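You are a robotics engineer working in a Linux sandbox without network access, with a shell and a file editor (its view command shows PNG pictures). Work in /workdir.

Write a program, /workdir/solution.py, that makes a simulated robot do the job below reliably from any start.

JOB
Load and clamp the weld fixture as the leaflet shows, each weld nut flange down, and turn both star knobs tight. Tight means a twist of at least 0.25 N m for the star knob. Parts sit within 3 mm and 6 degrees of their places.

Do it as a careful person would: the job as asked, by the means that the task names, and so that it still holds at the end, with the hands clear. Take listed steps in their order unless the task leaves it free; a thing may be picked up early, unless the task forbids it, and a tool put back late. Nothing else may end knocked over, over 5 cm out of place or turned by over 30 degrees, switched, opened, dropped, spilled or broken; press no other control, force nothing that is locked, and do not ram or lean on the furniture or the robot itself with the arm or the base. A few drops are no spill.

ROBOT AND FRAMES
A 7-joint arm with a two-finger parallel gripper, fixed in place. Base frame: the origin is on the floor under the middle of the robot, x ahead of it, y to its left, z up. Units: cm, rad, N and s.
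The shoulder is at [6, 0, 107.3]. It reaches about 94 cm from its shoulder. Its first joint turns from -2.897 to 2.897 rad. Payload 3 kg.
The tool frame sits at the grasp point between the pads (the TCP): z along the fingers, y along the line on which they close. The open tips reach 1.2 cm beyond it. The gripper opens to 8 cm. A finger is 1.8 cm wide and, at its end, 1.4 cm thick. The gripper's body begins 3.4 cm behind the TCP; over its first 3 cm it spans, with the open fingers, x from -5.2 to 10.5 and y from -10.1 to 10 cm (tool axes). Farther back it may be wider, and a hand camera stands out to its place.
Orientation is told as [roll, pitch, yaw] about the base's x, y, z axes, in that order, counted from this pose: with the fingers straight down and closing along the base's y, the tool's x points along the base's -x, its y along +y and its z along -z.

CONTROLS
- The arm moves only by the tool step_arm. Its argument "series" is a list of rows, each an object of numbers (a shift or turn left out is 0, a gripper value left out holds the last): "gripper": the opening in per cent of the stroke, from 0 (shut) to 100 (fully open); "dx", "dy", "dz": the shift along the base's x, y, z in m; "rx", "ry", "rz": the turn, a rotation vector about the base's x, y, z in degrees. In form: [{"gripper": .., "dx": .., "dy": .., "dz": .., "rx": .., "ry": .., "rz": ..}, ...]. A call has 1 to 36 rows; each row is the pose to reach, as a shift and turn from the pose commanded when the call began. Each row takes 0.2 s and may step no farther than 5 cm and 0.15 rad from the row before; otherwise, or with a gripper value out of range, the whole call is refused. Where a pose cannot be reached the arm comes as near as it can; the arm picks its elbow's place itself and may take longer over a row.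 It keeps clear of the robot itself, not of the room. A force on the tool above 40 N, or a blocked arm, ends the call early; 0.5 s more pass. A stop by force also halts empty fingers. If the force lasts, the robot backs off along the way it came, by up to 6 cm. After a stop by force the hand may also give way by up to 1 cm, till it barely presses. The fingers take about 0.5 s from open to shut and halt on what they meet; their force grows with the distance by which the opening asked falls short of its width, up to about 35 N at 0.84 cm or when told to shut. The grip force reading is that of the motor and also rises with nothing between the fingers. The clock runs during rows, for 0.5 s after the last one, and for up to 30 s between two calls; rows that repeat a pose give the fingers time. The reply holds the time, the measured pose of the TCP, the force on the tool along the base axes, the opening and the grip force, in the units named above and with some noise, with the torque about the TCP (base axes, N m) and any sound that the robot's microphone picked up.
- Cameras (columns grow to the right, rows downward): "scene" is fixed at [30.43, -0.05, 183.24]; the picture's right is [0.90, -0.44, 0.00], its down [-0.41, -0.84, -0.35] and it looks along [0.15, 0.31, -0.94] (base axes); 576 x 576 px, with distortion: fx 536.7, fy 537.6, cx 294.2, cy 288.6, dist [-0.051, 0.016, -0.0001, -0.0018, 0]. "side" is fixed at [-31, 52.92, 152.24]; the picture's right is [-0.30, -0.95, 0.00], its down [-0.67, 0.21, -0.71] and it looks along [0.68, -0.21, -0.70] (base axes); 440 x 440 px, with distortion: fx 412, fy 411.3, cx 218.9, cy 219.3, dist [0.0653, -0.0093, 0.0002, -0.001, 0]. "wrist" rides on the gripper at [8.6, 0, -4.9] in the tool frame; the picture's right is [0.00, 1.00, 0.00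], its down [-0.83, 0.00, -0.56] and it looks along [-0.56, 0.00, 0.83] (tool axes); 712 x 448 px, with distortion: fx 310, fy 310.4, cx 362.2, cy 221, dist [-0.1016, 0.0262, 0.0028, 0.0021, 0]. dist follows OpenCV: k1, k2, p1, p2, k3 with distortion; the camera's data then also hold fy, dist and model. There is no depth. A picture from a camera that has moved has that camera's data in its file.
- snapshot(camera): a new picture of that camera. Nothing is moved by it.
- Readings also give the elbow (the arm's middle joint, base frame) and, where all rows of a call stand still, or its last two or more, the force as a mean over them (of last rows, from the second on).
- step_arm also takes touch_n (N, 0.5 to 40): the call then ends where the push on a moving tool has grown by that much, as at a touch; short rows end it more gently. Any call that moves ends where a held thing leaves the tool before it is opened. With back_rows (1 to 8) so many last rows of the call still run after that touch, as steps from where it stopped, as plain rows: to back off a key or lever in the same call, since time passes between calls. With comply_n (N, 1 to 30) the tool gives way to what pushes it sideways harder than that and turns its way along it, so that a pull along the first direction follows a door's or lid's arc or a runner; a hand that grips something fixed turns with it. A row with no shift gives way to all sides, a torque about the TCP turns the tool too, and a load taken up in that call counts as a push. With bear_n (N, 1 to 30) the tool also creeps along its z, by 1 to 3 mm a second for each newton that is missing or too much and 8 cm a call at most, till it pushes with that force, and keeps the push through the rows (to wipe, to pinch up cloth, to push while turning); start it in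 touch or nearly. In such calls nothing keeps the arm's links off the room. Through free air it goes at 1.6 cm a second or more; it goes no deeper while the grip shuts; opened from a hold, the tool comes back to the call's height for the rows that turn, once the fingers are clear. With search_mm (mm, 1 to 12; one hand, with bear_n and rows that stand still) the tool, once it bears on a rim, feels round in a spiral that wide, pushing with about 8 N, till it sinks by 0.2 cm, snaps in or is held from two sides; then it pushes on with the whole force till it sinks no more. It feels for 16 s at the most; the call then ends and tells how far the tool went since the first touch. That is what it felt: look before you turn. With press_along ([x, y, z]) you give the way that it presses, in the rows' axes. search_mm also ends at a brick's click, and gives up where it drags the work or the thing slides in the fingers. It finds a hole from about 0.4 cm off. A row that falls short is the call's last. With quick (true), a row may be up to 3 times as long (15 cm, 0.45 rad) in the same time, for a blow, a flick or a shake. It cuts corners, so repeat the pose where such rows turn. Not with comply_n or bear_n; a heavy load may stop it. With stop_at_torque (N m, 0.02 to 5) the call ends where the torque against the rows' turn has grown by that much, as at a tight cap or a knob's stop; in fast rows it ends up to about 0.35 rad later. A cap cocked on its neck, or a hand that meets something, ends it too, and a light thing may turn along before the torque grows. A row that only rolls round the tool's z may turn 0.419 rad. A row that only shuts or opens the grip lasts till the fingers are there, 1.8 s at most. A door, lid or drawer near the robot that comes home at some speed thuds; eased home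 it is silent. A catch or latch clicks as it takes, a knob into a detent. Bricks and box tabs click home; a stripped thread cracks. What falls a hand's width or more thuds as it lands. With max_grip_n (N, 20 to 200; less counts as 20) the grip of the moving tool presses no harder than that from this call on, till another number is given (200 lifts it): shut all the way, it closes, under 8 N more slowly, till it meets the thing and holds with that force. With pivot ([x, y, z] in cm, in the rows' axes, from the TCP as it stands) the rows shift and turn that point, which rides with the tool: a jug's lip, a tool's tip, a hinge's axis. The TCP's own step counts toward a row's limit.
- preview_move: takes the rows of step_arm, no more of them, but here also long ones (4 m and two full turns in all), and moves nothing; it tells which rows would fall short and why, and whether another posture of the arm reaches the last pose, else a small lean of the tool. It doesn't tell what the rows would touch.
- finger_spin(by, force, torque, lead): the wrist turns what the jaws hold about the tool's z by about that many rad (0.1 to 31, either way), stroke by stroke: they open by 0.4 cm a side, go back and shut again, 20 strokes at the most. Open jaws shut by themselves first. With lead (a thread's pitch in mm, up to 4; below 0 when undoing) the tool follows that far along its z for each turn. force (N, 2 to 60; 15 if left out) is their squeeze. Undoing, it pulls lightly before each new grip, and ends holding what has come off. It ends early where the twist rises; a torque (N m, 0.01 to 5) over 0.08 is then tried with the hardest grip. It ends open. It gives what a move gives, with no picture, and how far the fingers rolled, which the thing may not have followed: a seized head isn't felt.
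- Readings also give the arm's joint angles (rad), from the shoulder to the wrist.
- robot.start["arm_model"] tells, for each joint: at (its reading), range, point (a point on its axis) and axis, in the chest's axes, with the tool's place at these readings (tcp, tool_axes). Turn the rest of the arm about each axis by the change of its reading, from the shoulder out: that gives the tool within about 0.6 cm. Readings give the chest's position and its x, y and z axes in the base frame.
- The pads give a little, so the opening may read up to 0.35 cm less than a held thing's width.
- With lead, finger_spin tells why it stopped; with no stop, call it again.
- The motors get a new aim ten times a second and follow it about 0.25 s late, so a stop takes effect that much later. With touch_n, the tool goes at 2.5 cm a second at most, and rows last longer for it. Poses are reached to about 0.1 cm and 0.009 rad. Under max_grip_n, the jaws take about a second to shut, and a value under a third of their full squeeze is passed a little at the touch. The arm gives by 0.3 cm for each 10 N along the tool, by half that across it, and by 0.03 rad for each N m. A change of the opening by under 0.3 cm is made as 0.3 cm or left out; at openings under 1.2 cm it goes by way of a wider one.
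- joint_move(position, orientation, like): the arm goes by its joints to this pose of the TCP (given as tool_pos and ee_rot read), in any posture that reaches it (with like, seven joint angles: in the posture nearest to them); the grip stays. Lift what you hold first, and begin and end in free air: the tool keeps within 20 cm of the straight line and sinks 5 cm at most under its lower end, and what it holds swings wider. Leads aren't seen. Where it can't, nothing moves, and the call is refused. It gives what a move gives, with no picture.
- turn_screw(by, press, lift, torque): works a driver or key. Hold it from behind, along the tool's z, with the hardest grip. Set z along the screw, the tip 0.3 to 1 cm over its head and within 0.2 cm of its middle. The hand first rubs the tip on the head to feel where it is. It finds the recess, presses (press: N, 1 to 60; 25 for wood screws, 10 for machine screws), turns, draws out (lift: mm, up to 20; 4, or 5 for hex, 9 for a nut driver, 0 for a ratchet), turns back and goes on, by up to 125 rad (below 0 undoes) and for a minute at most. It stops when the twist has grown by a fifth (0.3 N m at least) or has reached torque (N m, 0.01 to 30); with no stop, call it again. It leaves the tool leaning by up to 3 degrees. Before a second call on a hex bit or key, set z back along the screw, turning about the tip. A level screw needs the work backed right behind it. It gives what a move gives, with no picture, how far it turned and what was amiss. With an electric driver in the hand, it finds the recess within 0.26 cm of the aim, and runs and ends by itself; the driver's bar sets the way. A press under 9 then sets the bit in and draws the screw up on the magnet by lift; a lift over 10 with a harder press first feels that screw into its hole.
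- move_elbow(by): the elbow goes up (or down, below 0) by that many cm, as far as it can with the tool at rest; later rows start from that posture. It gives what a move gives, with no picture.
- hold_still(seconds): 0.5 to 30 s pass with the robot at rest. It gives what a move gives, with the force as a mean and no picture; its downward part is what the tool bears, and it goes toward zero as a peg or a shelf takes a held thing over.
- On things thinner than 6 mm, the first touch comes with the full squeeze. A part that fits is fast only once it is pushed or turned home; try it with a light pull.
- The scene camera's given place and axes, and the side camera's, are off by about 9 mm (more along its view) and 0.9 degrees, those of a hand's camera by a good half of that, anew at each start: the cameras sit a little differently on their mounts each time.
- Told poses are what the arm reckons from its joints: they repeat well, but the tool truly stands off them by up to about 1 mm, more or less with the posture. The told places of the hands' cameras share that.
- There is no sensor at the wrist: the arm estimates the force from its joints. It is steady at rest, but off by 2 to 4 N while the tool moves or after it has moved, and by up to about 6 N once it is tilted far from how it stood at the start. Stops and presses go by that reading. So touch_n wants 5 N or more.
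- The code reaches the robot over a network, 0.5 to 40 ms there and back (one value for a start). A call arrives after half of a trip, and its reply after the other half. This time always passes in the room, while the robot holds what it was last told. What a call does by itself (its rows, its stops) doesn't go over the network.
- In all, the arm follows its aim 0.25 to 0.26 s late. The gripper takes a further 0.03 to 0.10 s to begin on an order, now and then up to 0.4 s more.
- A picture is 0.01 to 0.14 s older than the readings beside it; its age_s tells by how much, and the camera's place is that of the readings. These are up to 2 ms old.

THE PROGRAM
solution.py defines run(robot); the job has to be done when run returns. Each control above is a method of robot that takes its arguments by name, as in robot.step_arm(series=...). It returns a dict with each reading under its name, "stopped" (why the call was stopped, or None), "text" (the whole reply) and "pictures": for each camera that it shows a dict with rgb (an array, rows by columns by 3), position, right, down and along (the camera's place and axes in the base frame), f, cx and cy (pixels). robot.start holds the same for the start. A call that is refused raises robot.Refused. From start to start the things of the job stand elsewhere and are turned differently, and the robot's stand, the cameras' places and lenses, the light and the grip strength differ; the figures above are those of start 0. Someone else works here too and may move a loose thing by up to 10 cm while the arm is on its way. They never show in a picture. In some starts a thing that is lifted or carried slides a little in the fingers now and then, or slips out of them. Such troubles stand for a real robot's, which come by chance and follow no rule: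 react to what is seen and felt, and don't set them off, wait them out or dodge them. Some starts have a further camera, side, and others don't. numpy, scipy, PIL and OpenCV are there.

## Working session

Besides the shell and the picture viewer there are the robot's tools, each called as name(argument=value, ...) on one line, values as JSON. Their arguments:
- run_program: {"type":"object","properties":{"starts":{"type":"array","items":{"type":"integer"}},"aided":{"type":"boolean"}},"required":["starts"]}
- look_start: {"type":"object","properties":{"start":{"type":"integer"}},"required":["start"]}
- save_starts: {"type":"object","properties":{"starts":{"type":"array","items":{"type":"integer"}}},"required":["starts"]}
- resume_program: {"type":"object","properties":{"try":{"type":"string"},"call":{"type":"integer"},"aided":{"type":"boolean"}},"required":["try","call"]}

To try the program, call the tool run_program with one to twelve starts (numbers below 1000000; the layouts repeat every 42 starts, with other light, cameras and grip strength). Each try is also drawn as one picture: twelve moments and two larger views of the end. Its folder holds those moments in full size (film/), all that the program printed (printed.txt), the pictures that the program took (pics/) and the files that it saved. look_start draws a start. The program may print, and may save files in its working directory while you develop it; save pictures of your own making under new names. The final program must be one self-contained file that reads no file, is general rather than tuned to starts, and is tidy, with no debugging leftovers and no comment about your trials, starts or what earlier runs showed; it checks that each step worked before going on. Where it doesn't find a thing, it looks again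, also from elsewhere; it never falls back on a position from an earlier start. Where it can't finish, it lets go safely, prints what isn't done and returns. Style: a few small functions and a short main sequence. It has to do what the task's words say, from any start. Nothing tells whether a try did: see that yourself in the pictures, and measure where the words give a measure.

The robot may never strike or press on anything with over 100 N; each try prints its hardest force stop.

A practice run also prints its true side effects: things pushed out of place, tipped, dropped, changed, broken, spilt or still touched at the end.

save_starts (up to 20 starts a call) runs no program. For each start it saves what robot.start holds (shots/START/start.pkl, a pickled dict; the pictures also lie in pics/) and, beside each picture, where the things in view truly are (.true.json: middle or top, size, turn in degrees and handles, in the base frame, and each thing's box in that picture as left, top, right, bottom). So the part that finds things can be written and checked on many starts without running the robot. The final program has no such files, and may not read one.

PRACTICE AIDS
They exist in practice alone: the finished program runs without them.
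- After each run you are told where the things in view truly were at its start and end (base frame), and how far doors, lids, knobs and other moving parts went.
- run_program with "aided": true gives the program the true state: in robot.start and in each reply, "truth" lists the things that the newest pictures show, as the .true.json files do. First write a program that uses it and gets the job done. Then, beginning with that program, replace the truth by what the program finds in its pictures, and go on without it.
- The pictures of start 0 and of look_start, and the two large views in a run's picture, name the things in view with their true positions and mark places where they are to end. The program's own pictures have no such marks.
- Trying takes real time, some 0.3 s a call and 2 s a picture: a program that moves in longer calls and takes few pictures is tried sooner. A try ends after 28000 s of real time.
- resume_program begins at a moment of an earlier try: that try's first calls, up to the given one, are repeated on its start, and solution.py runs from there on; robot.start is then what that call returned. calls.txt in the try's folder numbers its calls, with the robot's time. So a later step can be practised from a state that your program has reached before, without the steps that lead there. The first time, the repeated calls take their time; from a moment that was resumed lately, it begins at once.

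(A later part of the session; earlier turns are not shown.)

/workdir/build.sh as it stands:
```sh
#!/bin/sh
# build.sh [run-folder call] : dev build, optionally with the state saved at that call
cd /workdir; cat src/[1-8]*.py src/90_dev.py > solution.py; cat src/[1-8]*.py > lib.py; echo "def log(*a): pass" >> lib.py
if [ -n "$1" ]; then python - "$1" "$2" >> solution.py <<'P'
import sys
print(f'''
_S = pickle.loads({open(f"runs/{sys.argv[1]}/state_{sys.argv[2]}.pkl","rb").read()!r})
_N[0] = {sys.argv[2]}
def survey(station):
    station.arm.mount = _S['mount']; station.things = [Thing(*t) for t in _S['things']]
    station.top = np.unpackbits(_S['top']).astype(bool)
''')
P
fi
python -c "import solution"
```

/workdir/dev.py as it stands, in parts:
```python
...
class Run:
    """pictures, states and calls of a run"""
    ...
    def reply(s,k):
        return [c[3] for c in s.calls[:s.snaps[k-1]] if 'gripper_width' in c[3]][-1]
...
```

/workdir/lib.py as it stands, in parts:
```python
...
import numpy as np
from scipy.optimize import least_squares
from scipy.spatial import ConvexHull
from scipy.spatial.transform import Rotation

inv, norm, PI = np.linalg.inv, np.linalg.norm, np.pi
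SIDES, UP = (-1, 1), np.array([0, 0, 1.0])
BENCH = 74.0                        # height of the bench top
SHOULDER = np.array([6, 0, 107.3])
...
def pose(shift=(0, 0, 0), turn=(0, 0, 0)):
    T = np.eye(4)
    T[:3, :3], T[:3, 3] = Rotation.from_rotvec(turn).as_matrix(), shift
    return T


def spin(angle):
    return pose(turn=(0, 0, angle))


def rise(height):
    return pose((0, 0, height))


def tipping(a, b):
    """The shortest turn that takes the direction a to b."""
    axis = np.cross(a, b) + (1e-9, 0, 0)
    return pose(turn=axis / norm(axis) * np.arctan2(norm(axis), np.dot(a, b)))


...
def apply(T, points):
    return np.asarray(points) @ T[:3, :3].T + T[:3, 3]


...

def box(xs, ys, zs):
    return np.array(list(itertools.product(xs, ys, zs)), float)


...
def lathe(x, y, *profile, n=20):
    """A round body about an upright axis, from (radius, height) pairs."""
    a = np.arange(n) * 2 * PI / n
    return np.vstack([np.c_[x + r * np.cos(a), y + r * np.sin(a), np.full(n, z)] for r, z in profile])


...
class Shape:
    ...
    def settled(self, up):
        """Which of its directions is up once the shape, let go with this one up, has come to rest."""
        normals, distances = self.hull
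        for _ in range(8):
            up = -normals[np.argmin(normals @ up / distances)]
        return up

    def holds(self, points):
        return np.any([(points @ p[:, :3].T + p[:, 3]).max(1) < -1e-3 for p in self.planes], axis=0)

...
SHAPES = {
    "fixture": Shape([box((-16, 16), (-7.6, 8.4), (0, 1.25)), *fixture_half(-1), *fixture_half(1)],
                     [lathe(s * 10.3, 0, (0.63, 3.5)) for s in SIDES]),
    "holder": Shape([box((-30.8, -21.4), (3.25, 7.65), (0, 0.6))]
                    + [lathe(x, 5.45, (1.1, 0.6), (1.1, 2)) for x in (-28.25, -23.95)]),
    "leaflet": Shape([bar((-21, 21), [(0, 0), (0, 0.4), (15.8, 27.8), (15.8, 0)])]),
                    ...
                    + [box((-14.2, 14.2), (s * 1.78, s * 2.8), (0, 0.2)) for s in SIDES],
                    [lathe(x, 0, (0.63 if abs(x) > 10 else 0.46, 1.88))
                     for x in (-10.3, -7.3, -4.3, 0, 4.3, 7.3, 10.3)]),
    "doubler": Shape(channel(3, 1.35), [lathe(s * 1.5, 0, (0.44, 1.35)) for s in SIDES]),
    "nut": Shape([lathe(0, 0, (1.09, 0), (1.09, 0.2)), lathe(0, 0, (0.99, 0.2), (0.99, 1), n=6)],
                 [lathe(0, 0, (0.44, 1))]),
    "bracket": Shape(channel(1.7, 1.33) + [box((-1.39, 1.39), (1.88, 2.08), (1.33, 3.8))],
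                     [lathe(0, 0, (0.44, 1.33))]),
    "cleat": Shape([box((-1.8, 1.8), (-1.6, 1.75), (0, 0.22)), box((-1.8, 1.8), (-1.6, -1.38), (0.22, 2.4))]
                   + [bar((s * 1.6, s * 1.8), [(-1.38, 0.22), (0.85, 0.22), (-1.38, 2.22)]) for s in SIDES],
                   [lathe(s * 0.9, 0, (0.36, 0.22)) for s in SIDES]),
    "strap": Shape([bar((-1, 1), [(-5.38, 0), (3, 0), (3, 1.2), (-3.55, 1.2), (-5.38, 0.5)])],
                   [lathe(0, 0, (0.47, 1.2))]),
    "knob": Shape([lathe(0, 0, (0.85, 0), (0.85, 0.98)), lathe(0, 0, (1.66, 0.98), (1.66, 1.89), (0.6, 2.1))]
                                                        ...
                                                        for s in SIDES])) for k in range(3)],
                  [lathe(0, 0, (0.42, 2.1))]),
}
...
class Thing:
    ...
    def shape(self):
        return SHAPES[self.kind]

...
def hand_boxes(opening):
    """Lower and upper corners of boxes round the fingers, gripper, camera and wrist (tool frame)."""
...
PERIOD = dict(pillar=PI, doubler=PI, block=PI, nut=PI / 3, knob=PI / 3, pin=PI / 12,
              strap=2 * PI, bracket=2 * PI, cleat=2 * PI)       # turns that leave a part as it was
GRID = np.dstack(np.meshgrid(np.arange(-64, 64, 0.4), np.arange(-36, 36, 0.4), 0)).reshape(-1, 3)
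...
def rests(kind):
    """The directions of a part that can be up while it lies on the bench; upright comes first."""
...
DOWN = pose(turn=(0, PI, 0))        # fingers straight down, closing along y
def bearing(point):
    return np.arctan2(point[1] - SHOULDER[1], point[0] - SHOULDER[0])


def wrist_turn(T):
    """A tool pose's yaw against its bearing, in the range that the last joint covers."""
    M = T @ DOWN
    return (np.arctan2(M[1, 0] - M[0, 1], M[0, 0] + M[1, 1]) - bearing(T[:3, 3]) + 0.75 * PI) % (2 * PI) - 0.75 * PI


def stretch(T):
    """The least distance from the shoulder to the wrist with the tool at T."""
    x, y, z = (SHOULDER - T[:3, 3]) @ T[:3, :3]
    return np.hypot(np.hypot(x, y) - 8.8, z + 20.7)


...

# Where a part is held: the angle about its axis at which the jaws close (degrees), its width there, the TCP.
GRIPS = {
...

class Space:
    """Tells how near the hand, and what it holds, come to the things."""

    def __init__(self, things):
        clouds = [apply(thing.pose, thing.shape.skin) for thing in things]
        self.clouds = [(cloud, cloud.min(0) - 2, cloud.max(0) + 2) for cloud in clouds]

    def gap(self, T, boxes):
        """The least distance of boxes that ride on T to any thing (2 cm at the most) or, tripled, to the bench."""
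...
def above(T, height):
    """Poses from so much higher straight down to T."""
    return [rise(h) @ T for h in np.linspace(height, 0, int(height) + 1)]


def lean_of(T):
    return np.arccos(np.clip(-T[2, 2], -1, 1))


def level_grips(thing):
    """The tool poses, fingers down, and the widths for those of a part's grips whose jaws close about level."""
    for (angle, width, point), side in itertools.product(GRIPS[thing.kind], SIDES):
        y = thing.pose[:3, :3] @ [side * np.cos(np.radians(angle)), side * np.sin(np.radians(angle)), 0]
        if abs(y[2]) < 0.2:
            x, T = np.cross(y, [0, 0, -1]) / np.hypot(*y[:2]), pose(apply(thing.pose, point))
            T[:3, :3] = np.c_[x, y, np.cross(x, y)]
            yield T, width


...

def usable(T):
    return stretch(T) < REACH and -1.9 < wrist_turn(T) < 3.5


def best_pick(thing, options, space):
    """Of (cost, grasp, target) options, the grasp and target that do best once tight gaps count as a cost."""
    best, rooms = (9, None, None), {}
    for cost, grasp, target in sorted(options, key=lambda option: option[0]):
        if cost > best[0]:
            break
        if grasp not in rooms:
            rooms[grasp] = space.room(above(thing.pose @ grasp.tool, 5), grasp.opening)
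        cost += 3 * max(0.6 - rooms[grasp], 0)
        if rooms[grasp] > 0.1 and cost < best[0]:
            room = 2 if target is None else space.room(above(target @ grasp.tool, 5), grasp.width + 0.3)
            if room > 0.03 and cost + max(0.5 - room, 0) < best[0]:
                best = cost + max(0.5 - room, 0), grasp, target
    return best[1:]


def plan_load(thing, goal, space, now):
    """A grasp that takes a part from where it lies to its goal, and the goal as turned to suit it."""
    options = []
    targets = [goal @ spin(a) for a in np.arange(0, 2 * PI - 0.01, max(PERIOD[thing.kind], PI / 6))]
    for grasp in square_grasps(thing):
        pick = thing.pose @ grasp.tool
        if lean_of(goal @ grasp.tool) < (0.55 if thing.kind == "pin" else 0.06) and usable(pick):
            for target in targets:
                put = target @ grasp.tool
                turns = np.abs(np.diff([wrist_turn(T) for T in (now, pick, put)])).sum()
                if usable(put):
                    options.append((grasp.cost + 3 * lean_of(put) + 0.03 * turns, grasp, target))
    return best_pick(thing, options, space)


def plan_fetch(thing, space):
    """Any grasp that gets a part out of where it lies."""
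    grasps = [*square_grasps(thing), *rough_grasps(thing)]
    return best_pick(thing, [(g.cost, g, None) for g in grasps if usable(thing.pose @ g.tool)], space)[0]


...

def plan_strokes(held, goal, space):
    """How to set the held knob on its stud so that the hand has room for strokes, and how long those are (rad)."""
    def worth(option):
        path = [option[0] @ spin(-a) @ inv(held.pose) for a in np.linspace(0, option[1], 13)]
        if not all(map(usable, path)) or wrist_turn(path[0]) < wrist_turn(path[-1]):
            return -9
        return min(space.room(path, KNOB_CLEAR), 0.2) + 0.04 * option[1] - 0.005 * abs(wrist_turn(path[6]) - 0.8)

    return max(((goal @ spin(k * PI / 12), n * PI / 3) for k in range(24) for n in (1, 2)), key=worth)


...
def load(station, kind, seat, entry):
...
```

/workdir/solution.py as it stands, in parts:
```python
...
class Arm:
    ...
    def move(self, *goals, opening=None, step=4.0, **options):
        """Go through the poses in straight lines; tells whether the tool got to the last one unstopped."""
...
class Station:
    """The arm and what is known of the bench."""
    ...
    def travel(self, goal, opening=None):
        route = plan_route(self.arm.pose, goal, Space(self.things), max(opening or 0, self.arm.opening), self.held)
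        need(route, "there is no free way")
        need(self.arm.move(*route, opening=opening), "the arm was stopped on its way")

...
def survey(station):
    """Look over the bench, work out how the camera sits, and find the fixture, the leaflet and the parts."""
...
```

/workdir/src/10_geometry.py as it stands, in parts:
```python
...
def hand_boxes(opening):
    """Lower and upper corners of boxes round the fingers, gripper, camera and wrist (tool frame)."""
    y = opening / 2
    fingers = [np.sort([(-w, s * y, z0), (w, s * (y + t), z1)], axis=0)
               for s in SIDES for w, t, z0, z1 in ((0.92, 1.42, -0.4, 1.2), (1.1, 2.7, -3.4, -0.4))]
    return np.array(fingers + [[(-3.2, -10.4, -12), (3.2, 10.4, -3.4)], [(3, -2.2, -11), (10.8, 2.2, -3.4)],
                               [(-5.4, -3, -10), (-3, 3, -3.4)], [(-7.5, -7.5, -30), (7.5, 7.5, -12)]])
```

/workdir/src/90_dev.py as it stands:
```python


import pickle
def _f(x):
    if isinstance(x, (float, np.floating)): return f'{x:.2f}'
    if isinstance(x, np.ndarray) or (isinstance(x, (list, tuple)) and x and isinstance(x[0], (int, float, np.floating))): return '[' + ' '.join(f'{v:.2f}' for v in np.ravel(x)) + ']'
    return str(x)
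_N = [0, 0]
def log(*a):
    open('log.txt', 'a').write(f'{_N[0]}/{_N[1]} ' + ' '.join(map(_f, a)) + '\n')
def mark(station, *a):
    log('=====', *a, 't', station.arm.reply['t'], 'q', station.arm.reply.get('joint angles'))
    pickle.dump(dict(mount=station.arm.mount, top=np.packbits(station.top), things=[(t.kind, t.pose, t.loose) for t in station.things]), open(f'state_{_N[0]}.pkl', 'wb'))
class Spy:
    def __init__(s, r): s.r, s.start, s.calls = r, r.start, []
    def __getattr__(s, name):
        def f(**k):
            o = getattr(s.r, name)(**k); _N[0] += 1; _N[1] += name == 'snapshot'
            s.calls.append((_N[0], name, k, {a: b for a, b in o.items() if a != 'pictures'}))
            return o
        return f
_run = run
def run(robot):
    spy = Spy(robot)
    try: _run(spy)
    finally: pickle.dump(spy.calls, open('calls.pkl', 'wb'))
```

View /workdir/v/a.png

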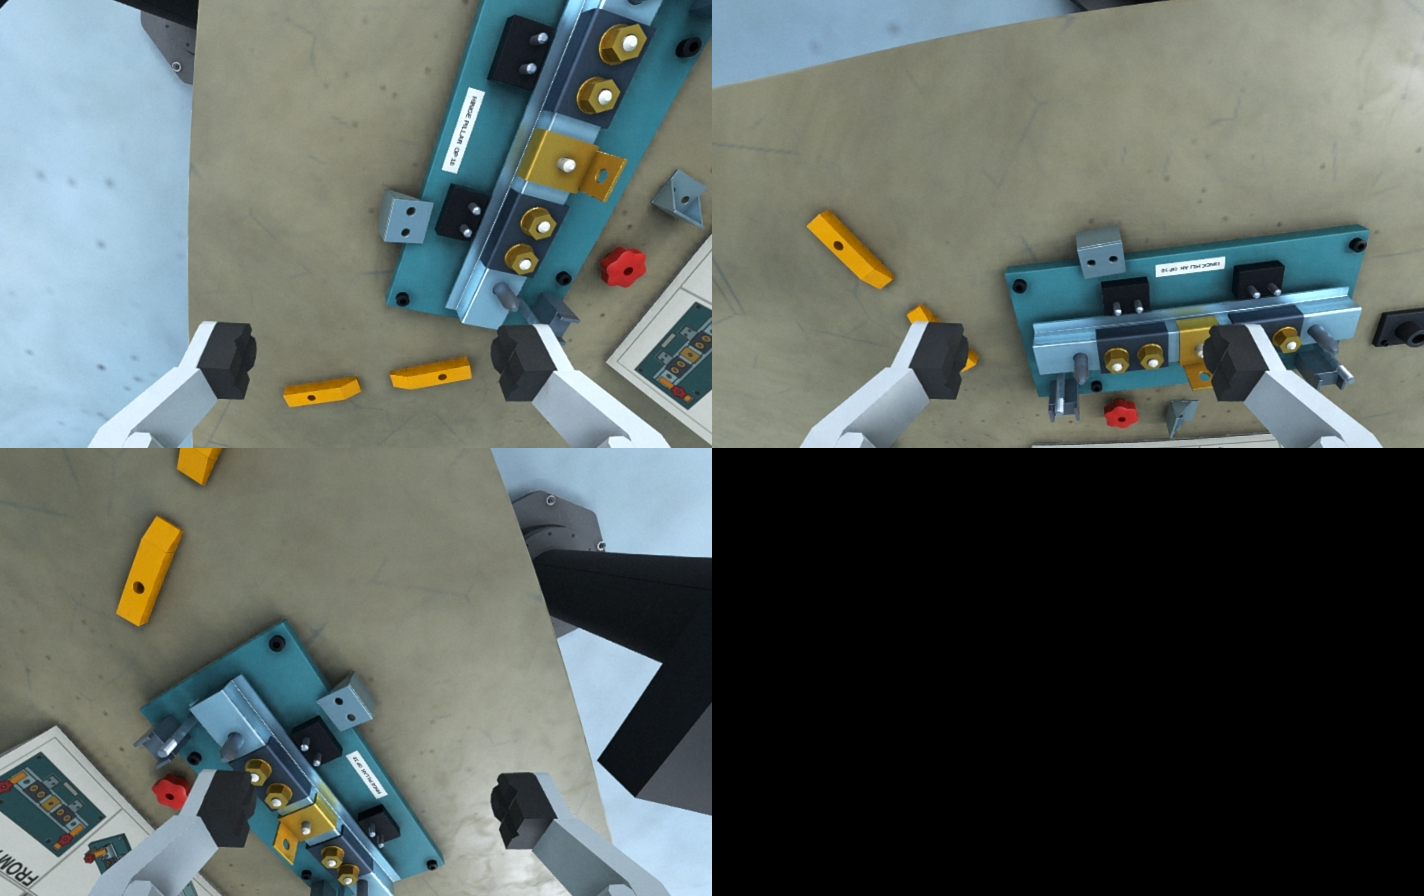

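```bash
cd /workdir; mkdir -p old; cp -r src old/src_a; python - <<'P'
import re
p='src/10_geometry.py'; s=open(p).read()
s=s.replace('''from scipy.optimize import least_squares
from scipy.spatial import ConvexHull
''','''from scipy.ndimage import maximum_filter
from scipy.optimize import least_squares
from scipy.spatial import ConvexHull, KDTree
''')
s=s.replace('''        """Which of its directions is up once the shape, let go with this one up, has come to rest."""
        normals, distances = self.hull
        for _ in range(8):
            up = -normals[np.argmin(normals @ up / distances)]
        return up
''','''        """Which of its directions is up once the shape, let go with this one up, has come to rest."""
        normals, distances = self.hull
        follows = np.argmax(normals @ normals.T / distances, axis=1)
        face = np.argmin(up @ normals.T / distances, axis=-1)
        for _ in range(8):
            face = follows[face]
        return -normals[face]
''')
s=s.replace('''[lathe(x, 0, (0.63 if abs(x) > 10 else 0.46, 1.88))
                     for x in (-10.3, -7.3, -4.3, 0, 4.3, 7.3, 10.3)]),''','''[lathe(x, 0, (0.63 if abs(x) > 10 else 0.46, 1.88))
                     for x in (-10.3, -7.3, -4.3, 0, 4.3, 7.3, 10.3)]),''')
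s=s.replace("[lathe(s * 1.5, 0, (0.44, 1.35)) for s in SIDES]","[lathe(s * 1.5, 0, (0.44, z)) for s in SIDES for z in (1.15, 1.35)]")
s=s.replace("[lathe(0, 0, (0.44, 1))]","[lathe(0, 0, (0.44, z)) for z in (0, 1)]")
s=s.replace("[lathe(0, 0, (0.44, 1.33))]","[lathe(0, 0, (0.44, z)) for z in (1.15, 1.33)]")
s=s.replace("[lathe(s * 0.9, 0, (0.36, 0.22)) for s in SIDES]","[lathe(s * 0.9, 0, (0.36, z)) for s in SIDES for z in (0, 0.22)]")
s=s.replace("[lathe(0, 0, (0.47, 1.2))]","[lathe(0, 0, (0.47, z)) for z in (0, 1.2)]")
s=s.replace("[lathe(0, 0, (0.42, 2.1))]","[lathe(0, 0, (0.42, z)) for z in (0, 2.1)]")
s=s.replace('''def box(xs, ys, zs):''','''def standing(T, points, clearance=0.0):
    """The pose, moved up or down till the lowest of the points is that far over the bench."""
    return rise(BENCH + clearance - apply(T, points)[:, 2].min()) @ T


def box(xs, ys, zs):''')
s+='''

def hand_corners(opening):
    return hand_boxes(opening)[:, box((0, 1), (0, 1), (0, 1)).astype(int), range(3)].reshape(-1, 3)
'''
open(p,'w').write(s)

p='src/35_plan.py'; s=open(p).read()
a=s.index('# Where a part is held'); b=s.index('class Space')
s=s[:a]+'''# Where a part is held for loading: the angle about its axis at which the jaws close (degrees), its width, the TCP.
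GRIPS = {
    "pin": [(a, 1.16, (0, 0, 3.5)) for a in range(0, 180, 15)],
    "block": [(90, 2.96, (0, 0, 2.7)), (0, 3.94, (0, 0, 2.7))],
    "pillar": [(90, 3.56, (0, 0, 1.75))],
    "doubler": [(90, 4.16, (0, 0, 1.7)), (0, 6, (0, 0, 1.5))],
    "nut": [(a, 1.72, (0, 0, 1.5)) for a in (30, 90, 150)],
    "bracket": [(90, 4.16, (0, 0, 1.5)), (0, 3.4, (0, 0, 1.5))],
    "cleat": [(0, 3.6, (0, -0.7, 1.5))],
    "strap": [(0, 2, (0, y, 1.5)) for y in (-1.1, -0.3, -1.9)],
    "knob": [(a, 3.4, (0, 0, 2)) for a in (30, 90, 150)],
}
KNOB_CLEAR = 4.6                    # the opening at which the jaws pass a knob's lobes
REACH = 71.6                        # the most that the arm stretches from shoulder to wrist
# Directions in the tool's frame that may be up when a part is let go, by lean and by roll.
TILTS = np.array([[(np.sin(lean) * np.cos(roll), np.sin(roll), -np.cos(lean) * np.cos(roll))
                   for lean in np.arange(-6, 17) / 10] for roll in np.arange(-9, 10) / 10])


@dataclass(eq=False)
class Grasp:
    tool: np.ndarray                # the tool's pose in the part's frame as the jaws come
    held: np.ndarray                # the part's pose in the tool's frame once they have shut
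    width: float
    opening: float
    cost: float


'''+s[b:]
a=s.index('def level_grips'); b=s.index('def plan_strokes')
s=s[:a]+'''def usable(T):
    """Whether the arm's joints allow a tool pose."""
    outward = T[0, 2] * np.cos(bearing(T[:3, 3])) + T[1, 2] * np.sin(bearing(T[:3, 3]))
    return stretch(T) < REACH and -1.9 < wrist_turn(T) < 3.5 and outward < 0.7


def square_grasps(kind):
    """The grasps by which a part is loaded; a pin may be taken at a slant."""
    leans = np.arange(-5, 6) / 10 if kind == "pin" else [0]
    for (angle, width, point), side, lean, play in itertools.product(GRIPS[kind], SIDES, leans, (1.2, 0.6)):
        tool = pose(point) @ spin(np.radians(angle + 90 * side)) @ pose(turn=(0, lean, 0)) @ DOWN
        cost = 3 * abs(lean) + (1.2 - play) / 2 + 0.3 * norm((SHAPES[kind].middle - point)[:2])
        yield Grasp(tool, inv(tool), width, width + play, cost)


def between_jaws(skin, T):
    """The points, in the tool's frame, that the jaws sweep as they shut."""
    points = (skin - T[:3, 3]) @ T[:3, :3]
    return points[(abs(points[:, 0]) < 1.05) & (points[:, 2] < 1.3)]


def holds_firmly(points):
    """Whether the points that the two pads meet first lie well on them, and face each other."""
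    inner = (abs(points[:, 0]) < 0.7) & (points[:, 2] < 0.9)
    left, right = (points[inner & (s * points[:, 1] > np.max(s * points[:, 1]) - 0.04), ::2] for s in SIDES)
    return len(left) and len(right) and norm(left[:, None] - right, axis=2).min() < 0.2


def rough_grasps(thing):
    """Grasps for a part however it lies. The jaws may come askew: they then square it up as they shut."""
    skin, rng = apply(thing.pose, thing.shape.skin), np.random.default_rng(0)
    axes = [spin(a)[:3, 0] for a in np.arange(0, 2 * PI - 0.01, min(PERIOD[thing.kind], PI) / 2)] + [UP, -UP]
    axes = [y for y in np.array(axes) @ thing.pose[:3, :3].T if abs(y[2]) < 0.62]
    for y in rng.choice(axes, 12000):
        x, lean = np.cross(UP, y) / np.hypot(*y[:2]), rng.normal(0, 0.45)
        square = pose(rng.choice(skin))
        square[:3, :3] = np.c_[x, y, np.cross(x, y)]
        square = square @ pose(turn=(0, lean, 0)) @ pose((rng.uniform(-0.6, 0.6), 0, rng.uniform(-0.8, 0.8)))
        roll, yaw = rng.normal(0, (0.18, 0.45)) * (rng.random(2) < 0.5)
        askew = pose(turn=(roll, 0, yaw))
        square = rise(max(0, BENCH + 0.2 - apply(square @ askew, hand_corners(3))[:, 2].min())) @ square
        points = between_jaws(skin, square)
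        if len(points) and holds_firmly(points):
            square = square @ pose((0, (points[:, 1].min() + points[:, 1].max()) / 2, 0))
            opening = 2 * abs(between_jaws(skin, square @ askew)[:, 1]).max(initial=0) + 0.7
            off_middle = norm(apply(inv(square), thing.middle)[::2] - (0, 0.3))
            cost = 0.6 * abs(lean) + 4 * abs(roll) + (0.4 if PERIOD[thing.kind] < 2 else 1.5) * abs(yaw) + 0.3 * off_middle
            if opening < 7.9 and usable(square @ askew):
                yield Grasp(inv(thing.pose) @ square @ askew, inv(square) @ thing.pose, np.ptp(points[:, 1]), opening, cost)


def plan_release(held, width):
    """How to tilt the hand so that the held part, let go on the bench, ends most nearly upright.

    Gives the cost of that, the direction of the tool that is then up, and the part's once it is at rest.
    """
    ups = TILTS @ held.pose[:3, :3]
    ends = held.shape.settled(ups)
    part, hand = (np.min(TILTS @ points.T, axis=2) for points in (apply(held.pose, held.shape.corners), hand_corners(width + 0.7)))
    drop, topple = (part - hand + 0.2).clip(0), norm(ups - ends, axis=2)
    cost = (3 * maximum_filter(np.arccos(ends[..., 2]), 3) + drop + drop ** 2 / 2 + topple
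            + 0.3 * abs(TILTS[..., 0]) + abs(TILTS[..., 1]))
    best = np.unravel_index(cost.argmin(), cost.shape)
    return cost[best], TILTS[best], ends[best]


def best_pick(thing, options, space):
    """Of (cost, grasp, target) options, the grasp and target that do best once tight gaps count as a cost."""
    best, rooms, itself = (np.inf, None, None), {}, Space([thing])
    for cost, grasp, target in sorted(options, key=lambda option: option[0]):
        if cost > best[0]:
            break
        if grasp not in rooms:
            way = above(thing.pose @ grasp.tool, 5)
            rooms[grasp] = space.room(way, grasp.opening) if itself.room(way, grasp.opening) > 0.05 else 0
        cost += 3 * max(0.6 - rooms[grasp], 0)
        if rooms[grasp] > 0.1 and cost < best[0]:
            room = 2 if target is None else space.room(above(target @ grasp.tool, 5), grasp.width + 0.3)
            if room > 0.03 and cost + max(0.5 - room, 0) < best[0]:
                best = cost + max(0.5 - room, 0), grasp, target
    return best[1:]


def plan_load(thing, goal, space, now):
    """A grasp that takes a part from where it lies to its goal, and the goal as turned to suit it."""
    options = []
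    targets = [goal @ spin(a) for a in np.arange(0, 2 * PI - 0.01, max(PERIOD[thing.kind], PI / 6))]
    for grasp in square_grasps(thing.kind):
        pick = thing.pose @ grasp.tool
        if lean_of(pick) < 0.8 and abs(pick[2, 1]) < 0.3 and usable(pick):
            for target in targets:
                put = target @ grasp.tool
                turns = np.abs(np.diff([wrist_turn(T) for T in (now, pick, put)])).sum()
                if usable(put):
                    options.append((grasp.cost + lean_of(pick) + 0.03 * turns, grasp, target))
    return best_pick(thing, options, space)


def plan_fetch(thing, space):
    """A grasp that gets a part out of where it lies, and lets it be set down as nearly upright as may be."""
    options = [(grasp.cost + plan_release(Thing(thing.kind, grasp.held), grasp.width)[0], grasp, None)
               for grasp in rough_grasps(thing)]
    return best_pick(thing, options, space)[0]


def way_out(T):
    """The poses through which the open hand backs off from T."""
    back = T @ rise(-3)
    return [back, rise(max(0, 5 - (back - T)[2, 3])) @ back]


def plan_rest(held, width, now, spots, clearances, space, goal):
    """The tool pose in which to let the held part go: where it can be loaded from, or has room to be turned on."""
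    _, up, end = plan_release(held, width)
    tool = tipping(DOWN[:3, :3] @ up, UP) @ DOWN
    tool = max(standing(tool @ held.pose, held.shape.corners) @ inv(held.pose),
               standing(tool, hand_corners(width + 0.7), 0.2), key=lambda T: T[2, 3])
    part = tool @ held.pose
    part = standing(tipping(part[:3, :3] @ end, UP) @ part, held.shape.corners)
    roomy = clearances.clip(0, 3 if end[2] > 0.99 and up[2] < -0.9 else 12)
    options = [(distance - 6 * room + 4 * abs(wrist_turn(now) + bearing(now[:3, 3]) - yaw), pose((*spot[:2], 0), (0, 0, yaw)))
               for spot, distance, room in zip(spots, norm(spots - now[:3, 3], axis=1), roomy) for yaw in np.arange(-8, 11) / 2]
    for _, place in sorted(options, key=lambda option: option[0]):
        T = place @ tool
        if usable(T) and space.gap(rise(1) @ T @ held.pose, held.shape.bounds) > 1.5 and space.room(above(T, 5) + way_out(T), 8) > 0:
            near = [Thing(held.kind, place @ spin(a) @ part) for a in (0, -0.3, 0.3)]
            if end[2] < 0.99 or all(plan_load(thing, goal, space, T)[0] for thing in near):
                return T
    return None


'''+s[b:]
open(p,'w').write(s)
P
./build.sh; cat > tflip.py <<'P'
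from lib import *
import time,sys
sp=Space([])
for k in sys.argv[1:] or PERIOD:
    sh=SHAPES[k]
    for up in rests(k):
        T=standing(pose((55,0,0))@spin(0.7)@tipping(up,UP),sh.corners); out=[]; t0=time.time()
        for n in range(3):
            th=Thing(k,T); g=plan_fetch(th,sp)
            if g is None: out.append('NONE'); break
            held=Thing(k,g.held); c,u,e=plan_release(held,g.width); P=T@g.tool
            drop=max(0,(apply(held.pose,sh.corners)@u).min()-(hand_corners(g.width+.7)@u).min()+.2)
            out.append(f'[w{g.width:.1f} c{g.cost:.1f} pick{np.degrees(np.arcsin(P[2,0])):.0f}/{np.degrees(np.arcsin(P[2,1])):.0f} put{np.degrees(np.arctan2(u[0],-u[2])):.0f}/{np.degrees(np.arcsin(u[1])):.0f} d{drop:.1f} t{np.degrees(norm(u@g.held[:3,:3]-e)):.0f} ->{np.degrees(np.arccos(e[2])):.0f}]')
            if e[2]>.99: break
            T=standing(pose((55,0,0))@spin(0.3)@tipping(e,UP),sh.corners)
        print(k,np.round(up,1),*out,f'{time.time()-t0:.0f}s',flush=True)
P
python tflip.py
```

```text
pillar [0. 0. 1.] [w3.6 c0.3 pick12/1 put11/0 d0.0 t0 ->0] 3s
pillar [ 1. -0. -0.] [w3.6 c1.9 pick-64/0 put23/0 d0.0 t4 ->0] 5s
pillar [-0. -0. -1.] [w5.6 c0.2 pick-12/-0 put92/0 d0.0 t71 ->0] 3s
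doubler [0. 0. 1.] [w6.0 c0.1 pick-0/0 put0/0 d0.0 t0 ->0] 3s
doubler [ 1. -0. -0.] [w4.2 c0.4 pick-33/0 put46/0 d0.0 t11 ->0] 5s
doubler [0. 1. 0.] [w6.0 c0.4 pick-28/0 put46/0 d0.0 t16 ->0] 5s
doubler [-0. -0. -1.] [w4.2 c0.6 pick-22/-0 put69/0 d0.0 t1 ->90] [w4.2 c0.4 pick-33/-0 put40/0 d0.0 t16 ->0] 8s
block [0. 0. 1.] [w3.0 c0.0 pick1/0 put0/0 d0.0 t1 ->0] 4s
block [1. 0. 0.] [w3.0 c0.4 pick-28/0 put52/0 d0.0 t10 ->0] 4s
block [ 0.6  0.  -0.8] [w3.0 c0.5 pick-28/0 put63/0 d0.0 t48 ->0] 4s
block [-0.   0.7 -0.7] [w3.9 c0.5 pick-27/0 put63/0 d0.0 t41 ->0] 5s
block [-0.  1. -0.] [w3.9 c0.3 pick-26/0 put52/0 d0.0 t13 ->0] 4s
block [-0.  0. -1.] [w3.9 c0.3 pick-28/0 put46/0 d0.0 t16 ->90] [w3.9 c0.3 pick-26/0 put52/0 d0.0 t13 ->0] 10s
nut [0. 0. 1.] [w2.0 c0.3 pick6/0 put6/0 d0.0 t0 ->0] 2s
nut [ 1.   0.2 -0.1] [w2.2 c0.3 pick-8/9 put46/0 d0.0 t42 ->0] 3s
nut [ 1.  -0.2 -0.1] [w2.2 c0.3 pick-10/-9 put46/0 d0.0 t41 ->0] 3s
nut [ 0.8  0.5 -0.3] [w2.2 c0.4 pick-23/0 put46/0 d0.0 t36 ->0] 3s
nut [ 0. -0. -1.] [w2.2 c0.5 pick-23/-0 put46/0 d0.0 t5 ->106] [w2.2 c0.5 pick38/-0 put-23/0 d0.0 t44 ->0] 6s
knob [0. 0. 1.] [w4.0 c0.0 pick1/-0 put0/0 d0.0 t1 ->0] 4s
knob [ 0.9  0.5 -0. ] [w4.0 c0.5 pick-29/0 put46/0 d0.0 t15 ->0] 4s
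knob [0.6 0.4 0.7] [w4.0 c0.2 pick-2/-0 put40/0 d0.0 t3 ->0] 3s
knob [0.7 0.1 0.8] [w3.6 c0.2 pick-8/6 put29/0 d0.0 t4 ->0] 3s
knob [-0.  0. -1.] [w4.0 c0.4 pick-24/-0 put57/0 d0.2 t9 ->90] [w4.0 c0.6 pick46/-0 put-23/0 d0.0 t21 ->0] 7s
pin [0. 0. 1.] [w2.0 c0.0 pick0/-0 put0/0 d0.0 t0 ->0] 4s
pin [ 1.   0.2 -0.2] [w1.9 c0.5 pick-21/1 put74/0 d2.0 t5 ->0] 2s
pin [ 0. -0. -1.] [w1.9 c0.2 pick-14/0 put46/0 d0.0 t20 ->100] [w1.9 c0.7 pick-25/-7 put69/0 d1.8 t6 ->0] 7s
strap [0. 0. 1.] [w2.0 c0.2 pick-0/0 put0/0 d0.0 t0 ->0] 3s
strap [1. 0. 0.] [w1.2 c0.4 pick26/-0 put0/-34 d0.0 t53 ->0] 3s
strap [-0. -0. -1.] [w2.0 c0.8 pick-25/-0 put80/0 d0.0 t70 ->0] 3s
strap [-0. -1. -0.] [w2.0 c0.3 pick-26/0 put46/0 d0.0 t18 ->0] 5s
strap [-1. -0. -0.] [w1.2 c0.2 pick-12/-0 put63/-17 d0.0 t68 ->0] 3s
bracket [0. 0. 1.] [w4.2 c0.1 pick-1/0 put0/0 d0.0 t1 ->0] 4s
bracket [ 1.   0.  -0.1] [w4.2 c0.3 pick-15/0 put52/0 d0.0 t30 ->0] 4s
bracket [-0.   0.5 -0.8] [w3.4 c0.8 pick-20/0 put74/0 d0.0 t51 ->0] 4s
bracket [ 0. -1. -0.] [w3.4 c0.2 pick-14/0 put52/0 d0.0 t25 ->0] 4s
bracket [-1.   0.  -0.1] [w4.2 c0.7 pick52/0 put-29/0 d0.0 t16 ->0] 4s
cleat [0. 0. 1.] [w3.6 c0.1 pick-1/0 put0/0 d0.0 t1 ->0] 3s
cleat [1. 0. 0.] [w3.4 c0.4 pick-27/0 put40/0 d0.0 t23 ->0] 4s
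cleat [-0.  1. -0.] [w3.6 c0.3 pick-25/0 put46/0 d0.0 t19 ->0] 4s
cleat [-0.  -0.6 -0.8] [w3.6 c0.6 pick-21/-0 put57/0 d0.0 t63 ->0] 3s
cleat [-1.  0.  0.] [w3.4 c0.6 pick48/0 put-23/0 d0.0 t19 ->0] 4s
```

```bash
cd /workdir; python - <<'P'
from dev import *
import lib
from lib import *
# most open spot in start 7's state
for name in ('015_start7','015_start9','015_start5'):
    r=Run(name); k=max(r.states); S=pickle.load(open(r.states[k],'rb')); th=[Thing(*t) for t in S['things']]; top=np.unpackbits(S['top']).astype(bool)
    cells=apply(th[0].pose,GRID); taken=np.vstack([cells[~top]]+[apply(t.pose,t.shape.skin) for t in th]); sp=cells[top]; rr=norm(sp[:,:2]-SHOULDER[:2],axis=1); sp=sp[(rr>45)&(rr<60)]
    d=KDTree(taken[:,:2]).query(sp[:,:2])[0]; print(name,k,sp[d.argmax()].round(1),d.max().round(1))
P
ls runs/014_start1 | grep state | tr '\n' ' '
```

```text
015_start7 169 [53.3 33.3 74. ] 12.0
015_start9 368 [20.6 58.2 74. ] 14.1
015_start5 329 [24.5 54.8 74. ] 14.6
state_102.pkl state_114.pkl state_125.pkl state_136.pkl state_147.pkl state_174.pkl state_186.pkl state_198.pkl state_209.pkl state_221.pkl state_232.pkl state_26.pkl state_320.pkl state_39.pkl state_52.pkl state_78.pkl state_90.pkl 
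```

```bash
cd /workdir; ./build.sh 014_start1 320; cat >> solution.py <<'P'

def run(robot):
    st=Station(robot); survey(st); arm=st.arm; th=st.things
    cells=apply(th[0].pose,GRID); taken=np.vstack([cells[~st.top]]+[apply(t.pose,t.shape.skin) for t in th]); sp=cells[st.top]; rr=norm(sp[:,:2]-SHOULDER[:2],axis=1); sp=sp[(rr>48)&(rr<58)]
    d=KDTree(taken[:,:2]).query(sp[:,:2])[0]; spot=sp[d.argmax()]; print(spot,d.max())
    for lean,roll in ((0,0),(-.4,0),(-.6,0),(.7,0),(.9,0),(1.1,0),(1.3,0),(1.45,0),(0,.5),(0,-.7)):
        up=np.array((np.sin(lean)*np.cos(roll),np.sin(roll),-np.cos(lean)*np.cos(roll)))
        tool=standing(tipping(DOWN[:3,:3]@up,UP)@DOWN,hand_corners(2))
        opts=[pose((*spot[:2],0),(0,0,bearing(spot)+y))@tool for y in (1.6,-1.6,1.2,2,-1.2,2.5,0,3)]
        opts=[T for T in opts if usable(T) and Space(th).room([rise(1)@T],2)>1.5]
        if not opts: print(lean,roll,'no room'); continue
        T=opts[0]
        st.travel(rise(3)@T,2)
        arm.move(rise(1)@T,rise(-2.5)@T,step=0.15,touch_n=6)
        print(lean,roll,'wt',round(wrist_turn(T),2),'model h',round(T[2,3]-BENCH,2),'touch h',round(arm.pose[2,3]-BENCH,2),'F',arm.reply['wrist_force'],'Tq',arm.reply['ft_torque'],'q',arm.reply['joint angles'],(arm.reply['stopped'] or '')[:30])
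        if lean in(1.3,): robot.snapshot(camera='scene')
        arm.move(rise(5)@arm.pose)
P
```

```text
(no output)
```

resume_program(try="014_start1", call=320)

```text
start 1: the program ran to its end; ended at 740 s after 34 calls; force stops 0; side effects: none; picture: runs/017_start1/film.png
truly, at the start (base frame, cm): backing block middle [55.9, 28.5, 76.0], turned 162.0 degrees; hinge pillar middle [50.5, 0.0, 74.9], turned -88.0 degrees; door stay bracket middle [52.4, -40.4, 75.9], turned 171.0 degrees; pilot pin middle [48.0, 32.3, 76.5], turned 69.0 degrees; hinge doubler middle [51.9, 21.5, 74.7], turned 179.0 degrees; angle cleat middle [46.0, -23.6, 75.2], turned 142.0 degrees; clamp strap middle [60.6, -28.0, 74.6], turned 180.0 degrees; pilot pin middle [75.7, 4.3, 76.5], turned 171.0 degrees; hinge doubler middle [67.2, 38.4, 74.7], turned -148.0 degrees; angle cleat middle [63.5, -46.1, 75.2], turned 174.0 degrees; clamp strap middle [70.3, -32.2, 74.6], turned 40.0 degrees; weld nut middle [52.1, 41.8, 74.5], turned 34.0 degrees; weld nut middle [68.5, 20.8, 74.5], turned 146.0 degrees; weld nut middle [57.7, 15.5, 74.5], turned 27.0 degrees; weld nut middle [64.2, 29.8, 74.5], turned -8.0 degrees; star knob middle [43.7, -2.8, 75.0], turned 0.0 degrees
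truly, at the end (base frame, cm): backing block middle [66.4, 0.1, 77.4], turned 90.0 degrees; hinge pillar middle [66.4, 0.0, 77.2], turned -90.0 degrees; door stay bracket middle [66.4, 0.0, 79.0], turned -90.0 degrees; pilot pin middle [66.5, -10.3, 78.3], turned 25.0 degrees; hinge doubler middle [66.4, 5.8, 77.8], turned 90.0 degrees; angle cleat middle [62.6, 5.7, 77.7], turned -90.0 degrees; clamp strap middle [69.6, 12.7, 78.8], turned -90.0 degrees; pilot pin middle [66.5, 10.3, 78.3], turned -100.0 degrees; hinge doubler middle [66.4, -5.8, 77.8], turned 90.0 degrees; angle cleat middle [62.6, -5.9, 77.7], turned -90.0 degrees; clamp strap middle [69.6, -12.7, 78.8], turned -90.0 degrees; weld nut middle [66.5, -4.3, 79.0], turned -29.0 degrees; weld nut middle [66.5, -7.3, 79.0], turned 89.0 degrees; weld nut middle [66.4, 7.3, 78.9], turned -31.0 degrees; weld nut middle [66.4, 4.3, 78.9], turned -31.0 degrees; star knob middle [70.7, 12.8, 80.4], turned 86.0 degrees
[55.70466176 29.88118831 74.01875391] 14.050154029577403
0 0 wt 1.6 model h 1.2 touch h 1.19 F [2.2, 2.3, 1.9] Tq [-0.17, 0.19, -0.06] q [0.298, 0.672, 0.218, 2.049, -0.318, 0.452, -1.384] stopped in row 24: the force o
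-0.4 0 wt 1.6 model h 1.46 touch h 1.47 F [4.1, 2.9, 2.9] Tq [-0.25, 0.26, 0.21] q [0.239, 0.688, 0.243, 2.007, 0.463, 0.565, -2.112] stopped in row 23: the force o
-0.6 0 wt 1.6 model h 3.29 touch h 1.51 F [1.6, 1.4, 2.7] Tq [-0.3, 0.13, 0.03] q [0.093, 0.747, 0.34, 1.944, 0.574, 0.707, -2.267] stopped in row 35: the force o
0.7 0 wt 1.6 model h 1.51 touch h 1.51 F [2.8, 2.1, 0.8] Tq [-0.16, 0.21, -0.41] q [1.073, 0.773, -0.405, 1.946, -0.651, 0.716, -0.836] stopped in row 24: the force o
0.9 0 wt 1.6 model h 2.12 touch h 1.47 F [1.7, 2.6, 2.1] Tq [0.07, 0.19, -0.25] q [1.152, 0.85, -0.435, 1.876, -0.737, 0.878, -0.723] stopped in row 28: the force o
1.1 0 wt 1.6 model h 3.27 touch h 2.58 F [1.9, 3.2, 1.9] Tq [0.03, 0.07, -0.53] q [1.22, 0.911, -0.457, 1.817, -0.806, 1.045, -0.66] stopped in row 27: the force o
1.3 0 wt 1.6 model h 4.29 touch h 3.79 F [2.5, 0.9, 1.7] Tq [0.15, 0.13, -0.4] q [1.274, 0.988, -0.475, 1.745, -0.852, 1.222, -0.625] stopped in row 27: the force o
1.45 0 wt 1.6 model h 6.0 touch h 4.62 F [1.7, 1.1, 2.2] Tq [0.32, 0.05, -0.44] q [1.051, 0.984, -0.188, 1.665, -1.11, 1.517, -0.522] stopped in row 33: the force o
0 0.5 wt 1.6 model h 2.21 touch h 2.24 F [3.0, 1.7, 4.1] Tq [-0.02, 0.21, -0.09] q [0.387, 0.846, 0.187, 1.597, -0.157, 1.216, -1.499] stopped in row 23: the force o
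0 -0.7 wt 1.6 model h 4.1 touch h 6.43 F [1.3, 1.7, 1.6] Tq [-0.16, 0.11, 0.01] q [0.456, 0.634, 0.087, 2.389, 0.028, -0.569, -1.67]
```

```bash
cd /workdir; python - <<'P'
import pickle,json
s=pickle.load(open('shots/1/start.pkl','rb'))
for j in s['arm_model']['joints'] if 'joints' in s['arm_model'] else s['arm_model']: print(j)
print({k:v for k,v in s['arm_model'].items() if k!='joints'})
P
tail -8 runs/017_start1/calls.txt | cut -c1-420
```

```text
at
range
point
axis
slides
tcp
tool_axes
{'at': [0.22602, -0.51871, -0.98855, 2.43247, -0.49148, 1.06936, -0.44349], 'range': [[-2.86234, 2.86234], [-1.72788, 1.72788], [-2.86234, 2.86234], [0.10472, 3.03687], [-2.86234, 2.86234], [-0.57596, 3.12414], [-3.64774, 2.07694]], 'point': [[6.0, 0.0, 0.0], [6.0, 0.0, 0.0], [-9.27, -3.51, 27.44], [-3.88, -9.34, 29.69], [28.0, -28.81, 17.57], [28.0, -28.81, 17.57], [35.94, -32.58, 6.86]], 'axis': [[0.0, 0.0, 1.0], [-0.224, 0.9746, 0.0], [-0.4831, -0.1111, 0.8685], [0.5838, 0.6984, 0.4141], [0.7916, -0.3761, -0.4816], [0.4294, 0.9031, 0.0005], [-0.0008, 0.001, -1.0]], 'slides': [False, False, False, False, False, False, False], 'tcp': [35.93, -32.57, -3.14], 'tool_axes': [[-1.0, 0.0004, 0.0008], [0.0004, 1.0, 0.001], [-0.0008, 0.001, -1.0]]}
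347 723.3 s step_arm
348 724.2 s step_arm
349 727.8 s step_arm
350 733.0 s step_arm
351 733.9 s step_arm
352 737.0 s step_arm
353 739.0 s step_arm
354 739.9 s step_arm
```

View /workdir/runs/017_start1/film.png

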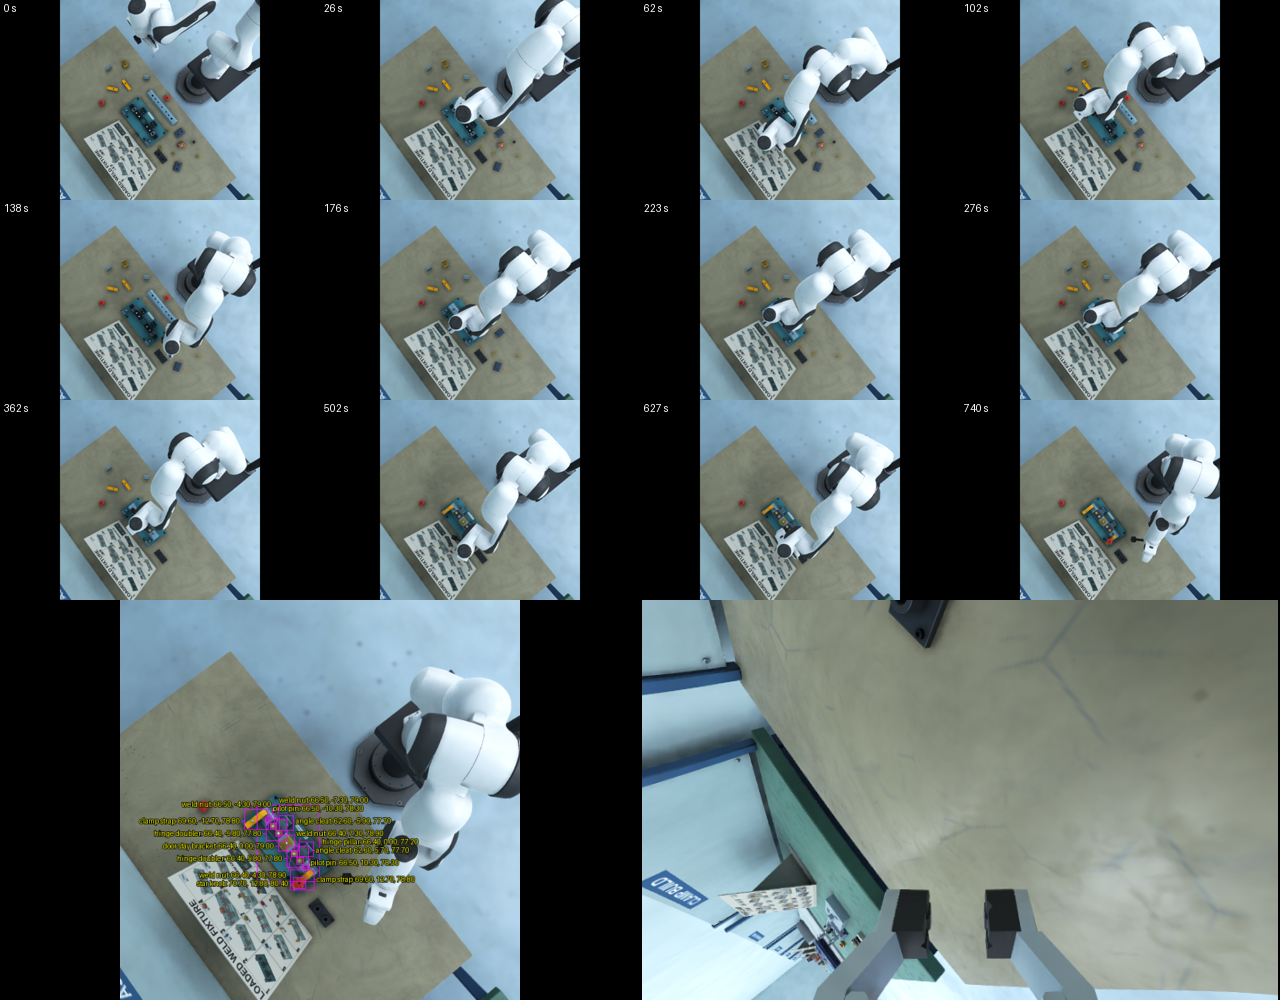

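```bash
cd /workdir; python - <<'P'
p='src/10_geometry.py'; s=open(p).read()
s=s.replace("[(-5.4, -3, -10), (-3, 3, -3.4)], [(-7.5, -7.5, -30), (7.5, 7.5, -12)]])","[(-5.4, -3, -10), (-3, 3, -4.3)], [(-5.8, -5.8, -16), (5.8, 5.8, -10)],\n                               [(-7.5, -7.5, -30), (7.5, 7.5, -16)]])")
open(p,'w').write(s)
p='src/35_plan.py'; s=open(p).read()
s=s.replace('''    outward = T[0, 2] * np.cos(bearing(T[:3, 3])) + T[1, 2] * np.sin(bearing(T[:3, 3]))
    return stretch(T) < REACH and -1.9 < wrist_turn(T) < 3.5 and outward < 0.7
''','''    out = (T[:3, 3] - SHOULDER)[:2]
    return stretch(T) < REACH and -1.9 < wrist_turn(T) < 3.5 and T[:2, 2] @ out / norm(out) < (norm(out) - 15) / 82
''')
s=s.replace('''    axes = [y for y in np.array(axes) @ thing.pose[:3, :3].T if abs(y[2]) < 0.62]
    for y in rng.choice(axes, 12000):
        x, lean = np.cross(UP, y) / np.hypot(*y[:2]), rng.normal(0, 0.45)
''','''    axes = np.array(axes) @ thing.pose[:3, :3].T
    odds = np.exp(-8 * abs(axes[:, 2]))
    for y in rng.choice(axes, 14000, p=odds / odds.sum()):
        x, lean = np.cross(UP, y) / np.hypot(*y[:2]), rng.uniform(-0.6, 1)
''')
s=s.replace("rng.normal(0, (0.18, 0.45)) * (rng.random(2) < 0.5)","rng.normal(0, (0.16, 0.45)) * rng.choice((0, 0.5, 1))")
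open(p,'w').write(s)
P
./build.sh; python tflip.py pin nut doubler strap
```

```text
pin [0. 0. 1.] [w2.0 c0.0 pick-0/0 put0/0 d0.0 t0 ->0] 5s
pin [ 1.   0.2 -0.2] [w1.1 c0.9 pick-25/1 put74/0 d0.4 t2 ->0] 3s
pin [ 0. -0. -1.] [w2.0 c0.1 pick-6/0 put52/0 d0.0 t23 ->100] [w1.1 c0.7 pick-22/-2 put74/0 d0.7 t4 ->0] 9s
nut [0. 0. 1.] [w2.0 c0.3 pick1/0 put0/0 d0.0 t1 ->0] 3s
nut [ 1.   0.2 -0.1] [w2.2 c0.3 pick-6/9 put52/0 d0.0 t39 ->0] 5s
nut [ 1.  -0.2 -0.1] [w2.2 c0.2 pick-0/-9 put52/0 d0.0 t44 ->0] 5s
nut [ 0.8  0.5 -0.3] [w2.2 c0.5 pick-24/0 put52/0 d0.0 t30 ->0] 4s
nut [ 0. -0. -1.] [w2.2 c0.5 pick-19/-0 put52/0 d0.0 t4 ->106] [w2.2 c0.4 pick-21/-0 put52/0 d0.0 t33 ->0] 7s
doubler [0. 0. 1.] [w6.0 c0.1 pick-0/0 put0/0 d0.0 t0 ->0] 4s
doubler [ 1. -0. -0.] [w4.2 c0.4 pick-28/0 put52/0 d0.0 t10 ->0] 6s
doubler [0. 1. 0.] [w6.0 c0.3 pick-18/0 put52/0 d0.0 t21 ->0] 5s
doubler [-0. -0. -1.] [w4.2 c0.5 pick-21/-0 put69/0 d0.0 t0 ->90] [w4.2 c0.4 pick-27/-0 put52/0 d0.0 t12 ->0] 10s
strap [0. 0. 1.] [w2.0 c0.2 pick-1/0 put0/0 d0.0 t1 ->0] 4s
strap [1. 0. 0.] [w1.2 c0.4 pick28/-0 put0/-34 d0.0 t53 ->0] 4s
strap [-0. -0. -1.] [w2.0 c0.6 pick-23/-0 put80/0 d0.0 t71 ->0] 4s
strap [-0. -1. -0.] [w2.0 c0.4 pick-27/0 put52/0 d0.0 t11 ->0] 6s
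strap [-1. -0. -0.] [w1.2 c0.4 pick28/-0 put0/-34 d0.0 t53 ->0] 4s
```

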